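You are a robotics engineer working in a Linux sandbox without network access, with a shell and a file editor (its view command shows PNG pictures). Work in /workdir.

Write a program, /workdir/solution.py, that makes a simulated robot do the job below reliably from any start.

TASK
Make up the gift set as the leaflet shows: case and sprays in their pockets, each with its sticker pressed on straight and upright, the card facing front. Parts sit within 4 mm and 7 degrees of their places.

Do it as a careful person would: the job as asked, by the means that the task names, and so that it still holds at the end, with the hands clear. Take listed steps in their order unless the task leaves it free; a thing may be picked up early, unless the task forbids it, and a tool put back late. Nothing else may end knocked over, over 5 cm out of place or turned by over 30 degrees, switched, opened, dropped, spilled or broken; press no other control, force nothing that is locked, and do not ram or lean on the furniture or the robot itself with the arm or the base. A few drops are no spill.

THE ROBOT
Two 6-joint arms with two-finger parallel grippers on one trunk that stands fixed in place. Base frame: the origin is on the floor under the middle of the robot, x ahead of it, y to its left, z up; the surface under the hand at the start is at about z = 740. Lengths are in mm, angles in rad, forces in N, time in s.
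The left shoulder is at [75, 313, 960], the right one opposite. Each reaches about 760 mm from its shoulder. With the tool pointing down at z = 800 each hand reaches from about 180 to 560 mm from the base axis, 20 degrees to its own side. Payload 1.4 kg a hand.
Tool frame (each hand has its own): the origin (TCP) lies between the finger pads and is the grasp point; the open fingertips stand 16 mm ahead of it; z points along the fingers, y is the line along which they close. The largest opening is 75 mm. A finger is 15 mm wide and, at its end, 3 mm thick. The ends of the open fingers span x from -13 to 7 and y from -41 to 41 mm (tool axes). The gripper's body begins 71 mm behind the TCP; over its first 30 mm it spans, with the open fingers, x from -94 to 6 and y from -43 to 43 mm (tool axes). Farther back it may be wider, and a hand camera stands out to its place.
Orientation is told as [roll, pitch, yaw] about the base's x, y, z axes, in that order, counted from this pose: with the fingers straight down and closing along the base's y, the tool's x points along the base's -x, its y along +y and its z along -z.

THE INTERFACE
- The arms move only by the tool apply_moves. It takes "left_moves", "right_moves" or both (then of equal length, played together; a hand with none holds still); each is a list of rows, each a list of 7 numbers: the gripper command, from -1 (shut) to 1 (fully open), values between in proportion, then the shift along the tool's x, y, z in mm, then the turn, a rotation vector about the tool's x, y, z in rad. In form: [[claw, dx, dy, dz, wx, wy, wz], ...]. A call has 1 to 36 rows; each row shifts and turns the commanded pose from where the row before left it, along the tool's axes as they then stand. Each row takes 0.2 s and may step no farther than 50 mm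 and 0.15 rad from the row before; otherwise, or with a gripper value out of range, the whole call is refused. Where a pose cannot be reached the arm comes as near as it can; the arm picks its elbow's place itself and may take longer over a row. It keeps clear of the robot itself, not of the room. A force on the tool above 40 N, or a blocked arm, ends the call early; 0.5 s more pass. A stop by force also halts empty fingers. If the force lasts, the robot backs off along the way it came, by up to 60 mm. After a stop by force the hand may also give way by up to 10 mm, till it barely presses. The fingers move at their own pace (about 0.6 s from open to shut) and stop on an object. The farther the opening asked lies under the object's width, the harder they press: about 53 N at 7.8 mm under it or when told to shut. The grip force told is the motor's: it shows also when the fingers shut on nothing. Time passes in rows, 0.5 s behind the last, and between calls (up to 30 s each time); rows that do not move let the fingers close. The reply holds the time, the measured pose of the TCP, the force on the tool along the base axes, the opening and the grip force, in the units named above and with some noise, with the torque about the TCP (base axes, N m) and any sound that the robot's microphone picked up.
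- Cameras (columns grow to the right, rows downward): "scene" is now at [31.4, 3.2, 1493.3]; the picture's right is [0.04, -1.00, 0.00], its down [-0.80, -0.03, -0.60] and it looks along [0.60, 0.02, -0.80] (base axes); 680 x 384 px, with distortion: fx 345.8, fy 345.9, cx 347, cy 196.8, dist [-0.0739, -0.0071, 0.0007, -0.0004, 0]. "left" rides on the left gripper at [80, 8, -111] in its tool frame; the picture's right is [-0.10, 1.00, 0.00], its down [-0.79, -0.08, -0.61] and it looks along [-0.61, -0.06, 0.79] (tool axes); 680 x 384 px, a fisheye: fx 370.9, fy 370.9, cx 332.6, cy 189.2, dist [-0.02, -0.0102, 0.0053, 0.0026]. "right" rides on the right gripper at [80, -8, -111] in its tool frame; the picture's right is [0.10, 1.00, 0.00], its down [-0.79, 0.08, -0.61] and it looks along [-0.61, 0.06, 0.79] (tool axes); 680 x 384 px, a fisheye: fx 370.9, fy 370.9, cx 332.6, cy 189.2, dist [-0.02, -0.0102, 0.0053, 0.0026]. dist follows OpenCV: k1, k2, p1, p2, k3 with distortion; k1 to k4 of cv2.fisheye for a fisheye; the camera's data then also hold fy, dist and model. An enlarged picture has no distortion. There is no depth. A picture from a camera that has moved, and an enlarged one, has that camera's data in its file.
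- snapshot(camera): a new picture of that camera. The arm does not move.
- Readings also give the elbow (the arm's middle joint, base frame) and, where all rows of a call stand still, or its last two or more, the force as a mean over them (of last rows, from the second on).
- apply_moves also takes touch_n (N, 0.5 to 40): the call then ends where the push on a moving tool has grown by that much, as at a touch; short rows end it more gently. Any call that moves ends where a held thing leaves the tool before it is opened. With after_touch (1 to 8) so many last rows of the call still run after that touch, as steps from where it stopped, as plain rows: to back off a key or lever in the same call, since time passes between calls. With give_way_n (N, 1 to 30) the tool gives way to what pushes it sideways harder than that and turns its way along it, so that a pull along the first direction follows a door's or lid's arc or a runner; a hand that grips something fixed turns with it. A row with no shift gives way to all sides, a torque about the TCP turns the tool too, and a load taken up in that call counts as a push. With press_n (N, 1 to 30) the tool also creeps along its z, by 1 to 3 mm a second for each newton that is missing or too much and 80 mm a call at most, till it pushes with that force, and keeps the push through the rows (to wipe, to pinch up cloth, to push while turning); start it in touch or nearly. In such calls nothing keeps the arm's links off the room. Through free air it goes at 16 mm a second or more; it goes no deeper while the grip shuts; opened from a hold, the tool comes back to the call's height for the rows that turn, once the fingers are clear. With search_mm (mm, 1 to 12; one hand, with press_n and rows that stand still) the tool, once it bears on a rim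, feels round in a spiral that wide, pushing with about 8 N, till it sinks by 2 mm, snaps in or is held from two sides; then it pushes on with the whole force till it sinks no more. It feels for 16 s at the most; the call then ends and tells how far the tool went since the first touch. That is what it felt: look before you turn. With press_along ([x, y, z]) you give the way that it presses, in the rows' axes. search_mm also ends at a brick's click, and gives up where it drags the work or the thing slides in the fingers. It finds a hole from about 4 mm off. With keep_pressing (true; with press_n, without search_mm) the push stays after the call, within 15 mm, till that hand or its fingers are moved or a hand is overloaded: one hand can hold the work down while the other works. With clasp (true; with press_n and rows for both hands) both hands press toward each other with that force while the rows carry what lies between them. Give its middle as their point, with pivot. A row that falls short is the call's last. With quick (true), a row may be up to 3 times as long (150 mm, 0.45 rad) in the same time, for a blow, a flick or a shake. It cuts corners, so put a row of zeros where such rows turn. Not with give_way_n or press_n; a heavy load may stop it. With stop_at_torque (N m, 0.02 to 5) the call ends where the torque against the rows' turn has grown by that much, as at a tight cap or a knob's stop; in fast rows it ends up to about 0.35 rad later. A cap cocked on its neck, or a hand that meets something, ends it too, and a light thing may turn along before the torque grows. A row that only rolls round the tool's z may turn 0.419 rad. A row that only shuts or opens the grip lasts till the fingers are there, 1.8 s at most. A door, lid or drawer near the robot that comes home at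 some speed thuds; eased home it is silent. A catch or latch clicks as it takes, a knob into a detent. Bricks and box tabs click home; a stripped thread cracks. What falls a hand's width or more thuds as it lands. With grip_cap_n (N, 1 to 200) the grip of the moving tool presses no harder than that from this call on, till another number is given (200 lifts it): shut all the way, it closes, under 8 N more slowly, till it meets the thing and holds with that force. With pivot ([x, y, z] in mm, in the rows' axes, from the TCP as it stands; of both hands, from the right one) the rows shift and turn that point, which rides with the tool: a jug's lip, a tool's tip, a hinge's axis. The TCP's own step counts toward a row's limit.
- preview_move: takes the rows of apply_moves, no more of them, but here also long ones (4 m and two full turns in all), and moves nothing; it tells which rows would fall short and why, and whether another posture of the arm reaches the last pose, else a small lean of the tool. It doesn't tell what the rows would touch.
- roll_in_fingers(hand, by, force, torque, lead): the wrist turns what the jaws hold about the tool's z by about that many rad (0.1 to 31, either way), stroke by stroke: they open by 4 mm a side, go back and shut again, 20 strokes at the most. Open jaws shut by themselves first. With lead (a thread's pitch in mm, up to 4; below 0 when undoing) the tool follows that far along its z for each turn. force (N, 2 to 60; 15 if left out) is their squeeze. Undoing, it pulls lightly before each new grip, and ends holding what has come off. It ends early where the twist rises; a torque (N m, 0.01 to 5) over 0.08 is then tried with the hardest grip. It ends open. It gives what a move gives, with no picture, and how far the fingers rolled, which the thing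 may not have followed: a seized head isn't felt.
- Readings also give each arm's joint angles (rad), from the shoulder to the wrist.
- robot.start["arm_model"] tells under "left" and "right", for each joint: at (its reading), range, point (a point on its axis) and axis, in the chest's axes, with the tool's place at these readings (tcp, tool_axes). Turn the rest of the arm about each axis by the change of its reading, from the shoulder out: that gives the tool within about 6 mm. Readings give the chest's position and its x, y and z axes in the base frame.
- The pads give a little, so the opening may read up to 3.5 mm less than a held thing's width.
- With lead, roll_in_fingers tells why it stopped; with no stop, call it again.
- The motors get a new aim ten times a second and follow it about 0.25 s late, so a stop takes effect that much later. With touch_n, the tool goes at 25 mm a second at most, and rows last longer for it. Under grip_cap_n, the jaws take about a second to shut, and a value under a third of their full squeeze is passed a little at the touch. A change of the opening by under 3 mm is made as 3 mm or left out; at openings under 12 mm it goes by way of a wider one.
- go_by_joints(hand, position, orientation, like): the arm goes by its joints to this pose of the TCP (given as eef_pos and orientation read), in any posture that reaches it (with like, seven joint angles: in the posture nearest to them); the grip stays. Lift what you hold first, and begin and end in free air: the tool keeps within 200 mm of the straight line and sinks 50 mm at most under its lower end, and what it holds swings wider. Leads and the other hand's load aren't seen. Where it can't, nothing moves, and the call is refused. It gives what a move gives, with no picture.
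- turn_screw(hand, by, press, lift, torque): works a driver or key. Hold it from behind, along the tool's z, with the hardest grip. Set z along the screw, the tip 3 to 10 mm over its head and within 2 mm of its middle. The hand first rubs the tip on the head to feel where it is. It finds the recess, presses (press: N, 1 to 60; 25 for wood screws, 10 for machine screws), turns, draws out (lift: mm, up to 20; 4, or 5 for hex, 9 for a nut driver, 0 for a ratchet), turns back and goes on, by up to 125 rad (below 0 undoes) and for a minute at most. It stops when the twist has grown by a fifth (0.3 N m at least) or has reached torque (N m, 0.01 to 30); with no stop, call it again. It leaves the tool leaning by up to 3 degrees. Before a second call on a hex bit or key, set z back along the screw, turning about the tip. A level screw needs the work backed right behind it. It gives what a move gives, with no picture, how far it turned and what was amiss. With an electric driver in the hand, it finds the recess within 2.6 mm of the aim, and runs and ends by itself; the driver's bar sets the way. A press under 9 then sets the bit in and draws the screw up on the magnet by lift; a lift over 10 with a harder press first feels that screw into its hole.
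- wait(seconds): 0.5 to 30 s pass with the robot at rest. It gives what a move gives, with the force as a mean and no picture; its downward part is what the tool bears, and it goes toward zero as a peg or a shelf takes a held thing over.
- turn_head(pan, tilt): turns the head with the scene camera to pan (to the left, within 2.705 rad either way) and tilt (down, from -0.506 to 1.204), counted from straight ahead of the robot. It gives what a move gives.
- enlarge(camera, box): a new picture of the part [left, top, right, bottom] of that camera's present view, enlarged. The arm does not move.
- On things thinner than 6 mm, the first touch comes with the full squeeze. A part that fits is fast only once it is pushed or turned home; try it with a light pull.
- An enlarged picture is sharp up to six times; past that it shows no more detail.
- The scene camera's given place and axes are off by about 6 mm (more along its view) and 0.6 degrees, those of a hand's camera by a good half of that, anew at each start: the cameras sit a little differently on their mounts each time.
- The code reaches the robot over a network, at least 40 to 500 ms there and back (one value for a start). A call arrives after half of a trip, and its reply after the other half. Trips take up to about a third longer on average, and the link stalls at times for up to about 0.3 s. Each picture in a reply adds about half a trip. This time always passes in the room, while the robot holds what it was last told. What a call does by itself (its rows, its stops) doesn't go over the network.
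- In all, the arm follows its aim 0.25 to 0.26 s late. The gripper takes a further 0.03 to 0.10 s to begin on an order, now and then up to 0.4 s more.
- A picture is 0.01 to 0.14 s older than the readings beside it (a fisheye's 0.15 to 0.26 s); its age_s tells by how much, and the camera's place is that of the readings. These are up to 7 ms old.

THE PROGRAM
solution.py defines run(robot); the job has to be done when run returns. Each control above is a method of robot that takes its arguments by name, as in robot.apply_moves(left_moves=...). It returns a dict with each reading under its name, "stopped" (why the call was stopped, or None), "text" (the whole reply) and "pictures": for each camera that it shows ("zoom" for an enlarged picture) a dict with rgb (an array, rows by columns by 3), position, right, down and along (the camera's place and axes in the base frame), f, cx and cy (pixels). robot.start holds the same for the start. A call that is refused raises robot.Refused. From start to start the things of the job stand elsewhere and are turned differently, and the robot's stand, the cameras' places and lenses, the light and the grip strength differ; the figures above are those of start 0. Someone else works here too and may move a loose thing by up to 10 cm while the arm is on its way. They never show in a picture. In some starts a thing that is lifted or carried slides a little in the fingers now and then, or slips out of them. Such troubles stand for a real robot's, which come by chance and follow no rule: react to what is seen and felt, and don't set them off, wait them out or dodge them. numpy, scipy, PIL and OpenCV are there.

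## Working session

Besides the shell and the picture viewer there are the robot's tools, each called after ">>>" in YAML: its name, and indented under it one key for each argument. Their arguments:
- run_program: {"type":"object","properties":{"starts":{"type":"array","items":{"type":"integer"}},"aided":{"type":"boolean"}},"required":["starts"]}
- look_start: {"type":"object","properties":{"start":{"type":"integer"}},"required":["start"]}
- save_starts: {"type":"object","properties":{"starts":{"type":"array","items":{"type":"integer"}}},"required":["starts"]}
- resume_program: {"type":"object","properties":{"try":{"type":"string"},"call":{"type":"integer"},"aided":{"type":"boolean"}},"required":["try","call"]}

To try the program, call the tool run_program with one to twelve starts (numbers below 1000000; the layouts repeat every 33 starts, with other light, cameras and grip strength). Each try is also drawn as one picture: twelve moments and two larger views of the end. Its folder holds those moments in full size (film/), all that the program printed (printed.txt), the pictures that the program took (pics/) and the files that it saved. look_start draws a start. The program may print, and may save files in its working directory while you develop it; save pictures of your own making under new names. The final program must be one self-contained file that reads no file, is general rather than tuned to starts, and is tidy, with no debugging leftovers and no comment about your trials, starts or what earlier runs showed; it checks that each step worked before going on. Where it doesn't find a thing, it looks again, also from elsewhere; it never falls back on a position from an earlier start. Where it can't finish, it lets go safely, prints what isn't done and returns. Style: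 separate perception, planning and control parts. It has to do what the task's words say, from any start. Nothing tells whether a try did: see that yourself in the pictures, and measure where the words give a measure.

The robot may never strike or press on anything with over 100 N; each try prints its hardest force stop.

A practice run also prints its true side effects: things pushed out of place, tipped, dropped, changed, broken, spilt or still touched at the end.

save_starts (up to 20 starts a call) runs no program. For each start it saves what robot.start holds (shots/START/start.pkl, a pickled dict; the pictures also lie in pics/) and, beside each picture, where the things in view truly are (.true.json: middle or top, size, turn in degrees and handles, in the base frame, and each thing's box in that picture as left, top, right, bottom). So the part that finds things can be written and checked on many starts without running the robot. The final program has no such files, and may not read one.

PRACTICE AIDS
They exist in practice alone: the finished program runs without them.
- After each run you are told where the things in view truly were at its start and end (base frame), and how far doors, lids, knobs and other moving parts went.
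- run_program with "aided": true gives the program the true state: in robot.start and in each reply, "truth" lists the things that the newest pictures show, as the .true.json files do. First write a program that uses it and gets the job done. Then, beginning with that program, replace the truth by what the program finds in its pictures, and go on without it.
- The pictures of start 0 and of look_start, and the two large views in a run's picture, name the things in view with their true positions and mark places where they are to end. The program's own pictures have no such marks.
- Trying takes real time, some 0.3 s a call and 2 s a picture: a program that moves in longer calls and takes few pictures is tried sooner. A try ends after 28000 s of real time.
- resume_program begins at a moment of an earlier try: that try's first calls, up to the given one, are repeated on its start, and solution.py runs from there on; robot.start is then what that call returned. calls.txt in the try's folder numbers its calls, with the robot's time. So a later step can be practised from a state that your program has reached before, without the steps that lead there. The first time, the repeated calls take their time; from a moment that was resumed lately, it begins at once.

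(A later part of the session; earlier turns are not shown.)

>>> run_program:
  starts: [22110,22112,22115,22119,22122,22126,22128,22130,22133,22137,22138,22142]

```text
start 22110: the program ran to its end; ended at 920 s after 543 calls; force stops 0; side effects: none; picture: runs/120_start22110/film.png
truly, at the start (base frame, mm): yellow mask case middle [494.0, 172.0, 759.0], turned 89.0 degrees; pink pocket spray middle [499.0, 347.0, 765.0], turned -95.0 degrees; blue pocket spray middle [476.0, 260.0, 765.0], turned 73.0 degrees; navy sticker middle [556.0, -260.0, 814.0], turned -90.0 degrees; green sticker middle [543.0, -320.0, 814.0], turned -90.0 degrees; orange sticker middle [543.0, -200.0, 814.0], turned -90.0 degrees; yellow greeting card middle [628.0, 290.0, 811.0], turned -90.0 degrees; gift box middle [500.0, 5.0, 760.0], turned -90.0 degrees; gift set board middle [545.0, 5.0, 753.0], turned -90.0 degrees; sticker peel block middle [572.0, -260.0, 781.0], turned -90.0 degrees
truly, at the end (base frame, mm): yellow mask case middle [489.0, 5.0, 774.0], turned -90.0 degrees; pink pocket spray middle [489.0, 80.0, 777.0], turned -90.0 degrees; blue pocket spray middle [489.0, -85.0, 777.0], turned -90.0 degrees; navy sticker middle [490.0, 4.0, 785.0], turned -90.0 degrees; green sticker middle [467.0, 88.0, 794.0], turned -90.0 degrees; orange sticker middle [467.0, -77.0, 794.0], turned -90.0 degrees; yellow greeting card middle [562.0, 6.0, 814.0], turned -90.0 degrees; sticker peel block middle [571.0, -260.0, 781.0], turned -90.0 degrees
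The gift set is made up.

start 22112: the program ran to its end; ended at 878 s after 476 calls; force stops 0; side effects: none; picture: runs/120_start22112/film.png
truly, at the start (base frame, mm): yellow mask case middle [490.0, 242.0, 759.0], turned -88.0 degrees; pink pocket spray middle [517.0, 426.0, 765.0], turned -17.0 degrees; blue pocket spray middle [496.0, 319.0, 765.0], turned -86.0 degrees; navy sticker middle [556.0, -210.0, 814.0], turned -90.0 degrees; green sticker middle [543.0, -270.0, 814.0], turned -90.0 degrees; orange sticker middle [543.0, -150.0, 814.0], turned -90.0 degrees; yellow greeting card middle [627.0, 340.0, 811.0], turned -90.0 degrees; gift box middle [500.0, 55.0, 760.0], turned -90.0 degrees; sticker peel block middle [572.0, -210.0, 781.0], turned -90.0 degrees; gift set board middle [545.0, 55.0, 753.0], turned -90.0 degrees
truly, at the end (base frame, mm): yellow mask case middle [490.0, 54.0, 774.0], turned -90.0 degrees; pink pocket spray middle [489.0, 129.0, 777.0], turned -90.0 degrees; blue pocket spray middle [489.0, -36.0, 777.0], turned -90.0 degrees; navy sticker middle [489.0, 53.0, 785.0], turned -90.0 degrees; green sticker middle [468.0, 136.0, 794.0], turned -90.0 degrees; orange sticker middle [468.0, -29.0, 794.0], turned -90.0 degrees; yellow greeting card middle [562.0, 54.0, 814.0], turned -90.0 degrees; pen pot middle [-15.0, 680.0, 799.0], turned 180.0 degrees; sticker peel block middle [571.0, -210.0, 781.0], turned -90.0 degrees
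The gift set is made up.

start 22115: the program ran to its end; ended at 850 s after 449 calls; force stops 0; side effects: none; picture: runs/120_start22115/film.png
truly, at the start (base frame, mm): yellow mask case middle [490.0, 142.0, 759.0], turned -88.0 degrees; pink pocket spray middle [503.0, 337.0, 765.0], turned 28.0 degrees; blue pocket spray middle [496.0, 219.0, 765.0], turned -86.0 degrees; navy sticker middle [556.0, -310.0, 814.0], turned -90.0 degrees; green sticker middle [543.0, -370.0, 814.0], turned -90.0 degrees; orange sticker middle [543.0, -250.0, 814.0], turned -90.0 degrees; yellow greeting card middle [628.0, 240.0, 811.0], turned -90.0 degrees; pen pot middle [-15.0, 580.0, 799.0], turned 180.0 degrees; sticker peel block middle [572.0, -310.0, 781.0], turned -90.0 degrees
truly, at the end (base frame, mm): yellow mask case middle [487.0, -47.0, 774.0], turned -90.0 degrees; pink pocket spray middle [488.0, 29.0, 777.0], turned -90.0 degrees; blue pocket spray middle [488.0, -136.0, 777.0], turned -89.0 degrees; navy sticker middle [487.0, -47.0, 785.0], turned -90.0 degrees; green sticker middle [466.0, 36.0, 794.0], turned -91.0 degrees; orange sticker middle [467.0, -128.0, 794.0], turned -89.0 degrees; yellow greeting card middle [560.0, -47.0, 814.0], turned -90.0 degrees; pen pot middle [-15.0, 580.0, 799.0], turned 180.0 degrees; sticker peel block middle [572.0, -310.0, 781.0], turned -90.0 degrees
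The gift set is made up.

start 22119: the program ran to its end; ended at 924 s after 510 calls; force stops 0; side effects: none; picture: runs/120_start22119/film.png
truly, at the start (base frame, mm): yellow mask case middle [490.0, 192.0, 759.0], turned -88.0 degrees; pink pocket spray middle [499.0, 347.0, 765.0], turned -95.0 degrees; blue pocket spray middle [496.0, 269.0, 765.0], turned -86.0 degrees; navy sticker middle [556.0, -260.0, 814.0], turned -90.0 degrees; green sticker middle [543.0, -320.0, 814.0], turned -90.0 degrees; orange sticker middle [543.0, -200.0, 814.0], turned -90.0 degrees; yellow greeting card middle [628.0, 290.0, 811.0], turned -90.0 degrees; pen pot middle [-15.0, 630.0, 799.0], turned 180.0 degrees; sticker peel block middle [572.0, -260.0, 781.0], turned -90.0 degrees
truly, at the end (base frame, mm): yellow mask case middle [490.0, 5.0, 774.0], turned -90.0 degrees; pink pocket spray middle [489.0, 80.0, 777.0], turned -90.0 degrees; blue pocket spray middle [488.0, -86.0, 777.0], turned -90.0 degrees; navy sticker middle [489.0, 5.0, 785.0], turned -90.0 degrees; green sticker middle [468.0, 87.0, 794.0], turned -90.0 degrees; orange sticker middle [467.0, -79.0, 794.0], turned -90.0 degrees; yellow greeting card middle [565.0, 4.0, 814.0], turned -90.0 degrees; pen pot middle [-15.0, 630.0, 799.0], turned 180.0 degrees; sticker peel block middle [571.0, -260.0, 781.0], turned -90.0 degrees
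The gift set is made up.

start 22122: the program ran to its end; ended at 1002 s after 492 calls; force stops 0; side effects: none; picture: runs/120_start22122/film.png
truly, at the start (base frame, mm): yellow mask case middle [490.0, 192.0, 759.0], turned -88.0 degrees; pink pocket spray middle [499.0, 347.0, 765.0], turned -95.0 degrees; blue pocket spray middle [496.0, 269.0, 765.0], turned -86.0 degrees; navy sticker middle [556.0, -260.0, 814.0], turned -90.0 degrees; green sticker middle [543.0, -320.0, 814.0], turned -90.0 degrees; orange sticker middle [543.0, -200.0, 814.0], turned -90.0 degrees; yellow greeting card middle [628.0, 290.0, 811.0], turned -90.0 degrees; pen pot middle [-15.0, 630.0, 799.0], turned 180.0 degrees; sticker peel block middle [572.0, -260.0, 781.0], turned -90.0 degrees
truly, at the end (base frame, mm): yellow mask case middle [489.0, 5.0, 774.0], turned -90.0 degrees; pink pocket spray middle [489.0, 80.0, 777.0], turned -90.0 degrees; blue pocket spray middle [490.0, -85.0, 777.0], turned -90.0 degrees; navy sticker middle [489.0, 7.0, 785.0], turned -90.0 degrees; green sticker middle [468.0, 87.0, 794.0], turned -90.0 degrees; orange sticker middle [469.0, -77.0, 794.0], turned -91.0 degrees; yellow greeting card middle [565.0, 4.0, 814.0], turned -90.0 degrees; pen pot middle [-15.0, 630.0, 799.0], turned 180.0 degrees; sticker peel block middle [571.0, -260.0, 781.0], turned -90.0 degrees
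The gift set is made up.

start 22126: the program ran to its end; ended at 762 s after 450 calls; force stops 0; side effects: none; picture: runs/120_start22126/film.png
truly, at the start (base frame, mm): yellow mask case middle [490.0, 142.0, 759.0], turned -88.0 degrees; pink pocket spray middle [499.0, 297.0, 765.0], turned -95.0 degrees; blue pocket spray middle [496.0, 219.0, 765.0], turned -86.0 degrees; navy sticker middle [556.0, -310.0, 814.0], turned -90.0 degrees; green sticker middle [543.0, -370.0, 814.0], turned -90.0 degrees; orange sticker middle [543.0, -250.0, 814.0], turned -90.0 degrees; yellow greeting card middle [628.0, 240.0, 811.0], turned -90.0 degrees; pen pot middle [-15.0, 580.0, 799.0], turned 180.0 degrees; sticker peel block middle [572.0, -310.0, 781.0], turned -90.0 degrees
truly, at the end (base frame, mm): yellow mask case middle [489.0, -45.0, 774.0], turned -90.0 degrees; pink pocket spray middle [490.0, 30.0, 777.0], turned -90.0 degrees; blue pocket spray middle [489.0, -135.0, 777.0], turned -89.0 degrees; navy sticker middle [488.0, -46.0, 785.0], turned -90.0 degrees; green sticker middle [469.0, 38.0, 794.0], turned -90.0 degrees; orange sticker middle [468.0, -127.0, 794.0], turned -89.0 degrees; yellow greeting card middle [565.0, -45.0, 814.0], turned -90.0 degrees; pen pot middle [-15.0, 580.0, 799.0], turned 180.0 degrees; sticker peel block middle [571.0, -310.0, 781.0], turned -90.0 degrees
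The gift set is made up.

start 22128: the program ran to its end; ended at 782 s after 473 calls; force stops 0; side effects: none; picture: runs/120_start22128/film.png
truly, at the start (base frame, mm): yellow mask case middle [490.0, 192.0, 759.0], turned -88.0 degrees; pink pocket spray middle [515.0, 381.0, 765.0], turned 15.0 degrees; blue pocket spray middle [496.0, 269.0, 765.0], turned -86.0 degrees; navy sticker middle [556.0, -260.0, 814.0], turned -90.0 degrees; green sticker middle [543.0, -320.0, 814.0], turned -90.0 degrees; orange sticker middle [543.0, -200.0, 814.0], turned -90.0 degrees; yellow greeting card middle [627.0, 290.0, 811.0], turned -90.0 degrees; pen pot middle [-15.0, 630.0, 799.0], turned 180.0 degrees; sticker peel block middle [572.0, -260.0, 781.0], turned -90.0 degrees
truly, at the end (base frame, mm): yellow mask case middle [489.0, 5.0, 774.0], turned -90.0 degrees; pink pocket spray middle [489.0, 79.0, 777.0], turned -90.0 degrees; blue pocket spray middle [487.0, -86.0, 777.0], turned -90.0 degrees; navy sticker middle [489.0, 4.0, 785.0], turned -90.0 degrees; green sticker middle [468.0, 87.0, 794.0], turned -90.0 degrees; orange sticker middle [467.0, -77.0, 794.0], turned -90.0 degrees; yellow greeting card middle [564.0, 5.0, 814.0], turned -90.0 degrees; pen pot middle [-15.0, 630.0, 799.0], turned 180.0 degrees; sticker peel block middle [572.0, -260.0, 781.0], turned -90.0 degrees
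The gift set is made up.

start 22130: the program ran to its end; ended at 853 s after 485 calls; force stops 0; side effects: none; picture: runs/120_start22130/film.png
truly, at the start (base frame, mm): yellow mask case middle [490.0, 192.0, 759.0], turned -88.0 degrees; pink pocket spray middle [499.0, 347.0, 765.0], turned -95.0 degrees; blue pocket spray middle [496.0, 269.0, 765.0], turned -86.0 degrees; navy sticker middle [556.0, -260.0, 814.0], turned -90.0 degrees; green sticker middle [543.0, -320.0, 814.0], turned -90.0 degrees; orange sticker middle [543.0, -200.0, 814.0], turned -90.0 degrees; yellow greeting card middle [627.0, 290.0, 811.0], turned -90.0 degrees; pen pot middle [-15.0, 630.0, 799.0], turned 180.0 degrees; sticker peel block middle [572.0, -260.0, 781.0], turned -90.0 degrees
truly, at the end (base frame, mm): yellow mask case middle [489.0, 4.0, 774.0], turned -90.0 degrees; pink pocket spray middle [488.0, 79.0, 777.0], turned -90.0 degrees; blue pocket spray middle [489.0, -86.0, 777.0], turned -90.0 degrees; navy sticker middle [490.0, 4.0, 785.0], turned -90.0 degrees; green sticker middle [467.0, 85.0, 794.0], turned -89.0 degrees; orange sticker middle [468.0, -78.0, 794.0], turned -89.0 degrees; yellow greeting card middle [565.0, 4.0, 814.0], turned -90.0 degrees; pen pot middle [-15.0, 630.0, 799.0], turned 180.0 degrees; sticker peel block middle [570.0, -260.0, 781.0], turned -90.0 degrees
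The gift set is made up.

start 22133: the program ran to its end; ended at 851 s after 454 calls; force stops 0; side effects: none; picture: runs/120_start22133/film.png
truly, at the start (base frame, mm): yellow mask case middle [490.0, 242.0, 759.0], turned -88.0 degrees; pink pocket spray middle [506.0, 416.0, 765.0], turned -71.0 degrees; blue pocket spray middle [496.0, 319.0, 765.0], turned -86.0 degrees; navy sticker middle [556.0, -210.0, 814.0], turned -90.0 degrees; green sticker middle [543.0, -270.0, 814.0], turned -90.0 degrees; orange sticker middle [543.0, -150.0, 814.0], turned -90.0 degrees; yellow greeting card middle [628.0, 340.0, 811.0], turned -90.0 degrees; pen pot middle [-15.0, 680.0, 799.0], turned 180.0 degrees; sticker peel block middle [572.0, -210.0, 781.0], turned -90.0 degrees
truly, at the end (base frame, mm): yellow mask case middle [490.0, 55.0, 774.0], turned -90.0 degrees; pink pocket spray middle [488.0, 129.0, 777.0], turned -90.0 degrees; blue pocket spray middle [489.0, -35.0, 777.0], turned -90.0 degrees; navy sticker middle [490.0, 55.0, 785.0], turned -90.0 degrees; green sticker middle [467.0, 136.0, 794.0], turned -90.0 degrees; orange sticker middle [468.0, -28.0, 794.0], turned -90.0 degrees; yellow greeting card middle [562.0, 54.0, 814.0], turned -90.0 degrees; pen pot middle [-15.0, 680.0, 799.0], turned 180.0 degrees; sticker peel block middle [571.0, -210.0, 781.0], turned -90.0 degrees
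The gift set is made up.

start 22137: the program ran to its end; ended at 891 s after 499 calls; force stops 0; side effects: none; picture: runs/120_start22137/film.png
truly, at the start (base frame, mm): yellow mask case middle [490.0, 192.0, 759.0], turned -88.0 degrees; pink pocket spray middle [460.0, 370.0, 765.0], turned 94.0 degrees; blue pocket spray middle [496.0, 269.0, 765.0], turned -86.0 degrees; navy sticker middle [556.0, -260.0, 814.0], turned -90.0 degrees; green sticker middle [543.0, -320.0, 814.0], turned -90.0 degrees; orange sticker middle [543.0, -200.0, 814.0], turned -90.0 degrees; yellow greeting card middle [628.0, 290.0, 811.0], turned -90.0 degrees; sticker peel block middle [572.0, -260.0, 781.0], turned -90.0 degrees; pen pot middle [-15.0, 630.0, 799.0], turned 180.0 degrees
truly, at the end (base frame, mm): yellow mask case middle [488.0, 5.0, 774.0], turned -90.0 degrees; pink pocket spray middle [488.0, 80.0, 777.0], turned -90.0 degrees; blue pocket spray middle [487.0, -85.0, 777.0], turned -90.0 degrees; navy sticker middle [489.0, 4.0, 785.0], turned -91.0 degrees; green sticker middle [467.0, 88.0, 794.0], turned -90.0 degrees; orange sticker middle [467.0, -77.0, 794.0], turned -90.0 degrees; yellow greeting card middle [562.0, 4.0, 814.0], turned -90.0 degrees; pen pot middle [-15.0, 630.0, 799.0], turned 180.0 degrees; sticker peel block middle [570.0, -260.0, 781.0], turned -90.0 degrees
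The gift set is made up.

start 22138: the program ran to its end; ended at 1050 s after 585 calls; force stops 0; side effects: none; picture: runs/120_start22138/film.png
truly, at the start (base frame, mm): yellow mask case middle [507.0, 286.0, 759.0], turned 95.0 degrees; pink pocket spray middle [493.0, 476.0, 765.0], turned 52.0 degrees; blue pocket spray middle [496.0, 369.0, 765.0], turned -86.0 degrees; navy sticker middle [556.0, -160.0, 814.0], turned -90.0 degrees; green sticker middle [543.0, -220.0, 814.0], turned -90.0 degrees; orange sticker middle [543.0, -100.0, 814.0], turned -90.0 degrees; yellow greeting card middle [628.0, 390.0, 811.0], turned -90.0 degrees; pen pot middle [-15.0, 730.0, 799.0], turned 180.0 degrees; sticker peel block middle [572.0, -160.0, 781.0], turned -90.0 degrees
truly, at the end (base frame, mm): yellow mask case middle [490.0, 105.0, 774.0], turned -90.0 degrees; pink pocket spray middle [490.0, 178.0, 777.0], turned -90.0 degrees; blue pocket spray middle [489.0, 14.0, 777.0], turned -90.0 degrees; navy sticker middle [489.0, 106.0, 785.0], turned -90.0 degrees; green sticker middle [469.0, 186.0, 794.0], turned -90.0 degrees; orange sticker middle [469.0, 22.0, 794.0], turned -90.0 degrees; yellow greeting card middle [564.0, 105.0, 814.0], turned -90.0 degrees; pen pot middle [-15.0, 730.0, 799.0], turned 180.0 degrees; gift box middle [501.0, 104.0, 760.0], turned -90.0 degrees; sticker peel block middle [570.0, -160.0, 781.0], turned -90.0 degrees
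The gift set is made up.

start 22142: the program ran to its end; ended at 860 s after 494 calls; force stops 0; side effects: none; picture: runs/120_start22142/film.png
truly, at the start (base frame, mm): yellow mask case middle [490.0, 192.0, 759.0], turned -88.0 degrees; pink pocket spray middle [499.0, 347.0, 765.0], turned -95.0 degrees; blue pocket spray middle [496.0, 269.0, 765.0], turned -86.0 degrees; navy sticker middle [556.0, -260.0, 814.0], turned -90.0 degrees; green sticker middle [543.0, -320.0, 814.0], turned -90.0 degrees; orange sticker middle [543.0, -200.0, 814.0], turned -90.0 degrees; yellow greeting card middle [628.0, 290.0, 811.0], turned -90.0 degrees; pen pot middle [-15.0, 630.0, 799.0], turned 180.0 degrees; sticker peel block middle [572.0, -260.0, 781.0], turned -90.0 degrees
truly, at the end (base frame, mm): yellow mask case middle [490.0, 5.0, 774.0], turned -90.0 degrees; pink pocket spray middle [488.0, 79.0, 777.0], turned -90.0 degrees; blue pocket spray middle [490.0, -86.0, 777.0], turned -90.0 degrees; navy sticker middle [490.0, 5.0, 785.0], turned -90.0 degrees; green sticker middle [467.0, 87.0, 794.0], turned -89.0 degrees; orange sticker middle [469.0, -79.0, 794.0], turned -90.0 degrees; yellow greeting card middle [565.0, 4.0, 814.0], turned -90.0 degrees; pen pot middle [-15.0, 630.0, 799.0], turned 180.0 degrees; sticker peel block middle [571.0, -260.0, 781.0], turned -90.0 degrees
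The gift set is made up.
```

```bash
cd /workdir; cmp solution.py final_120.py && echo same; grep -n -i -E "trial|earlier run|debug|TODO|open\(|pickle|truth|imwrite" solution.py; grep -n "print(" solution.py
```

```text
same
2450:        print(f"Gave up on '{step.aim}': {error}.")
2469:        print(f"Stopped: {error}.")
2471:        print(f"Not done: {step.aim}.")
2473:        print("The gift set is made up.")
```

View /workdir/runs/120_start22115/film.png

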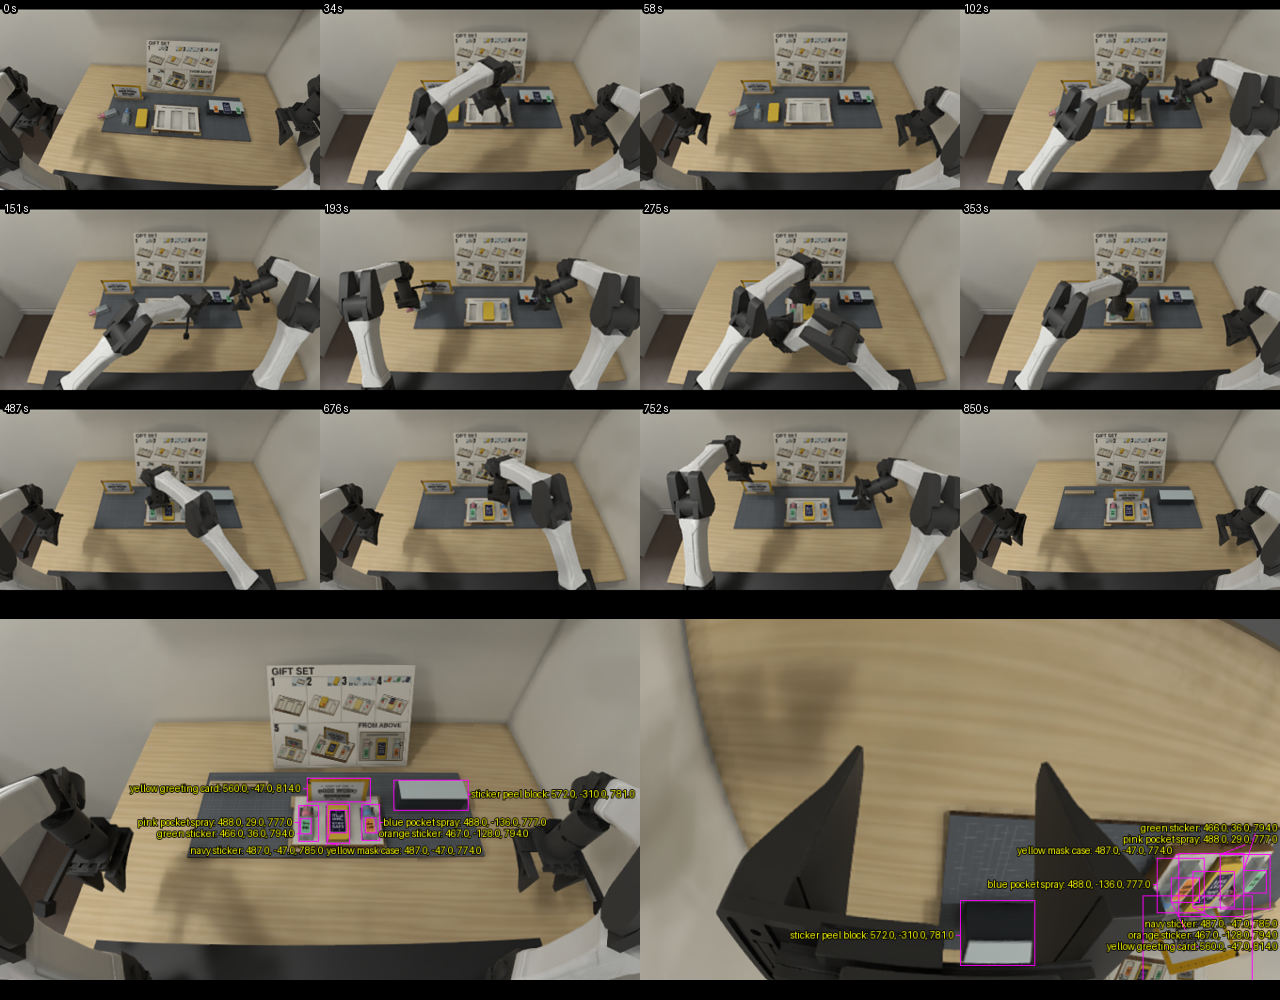

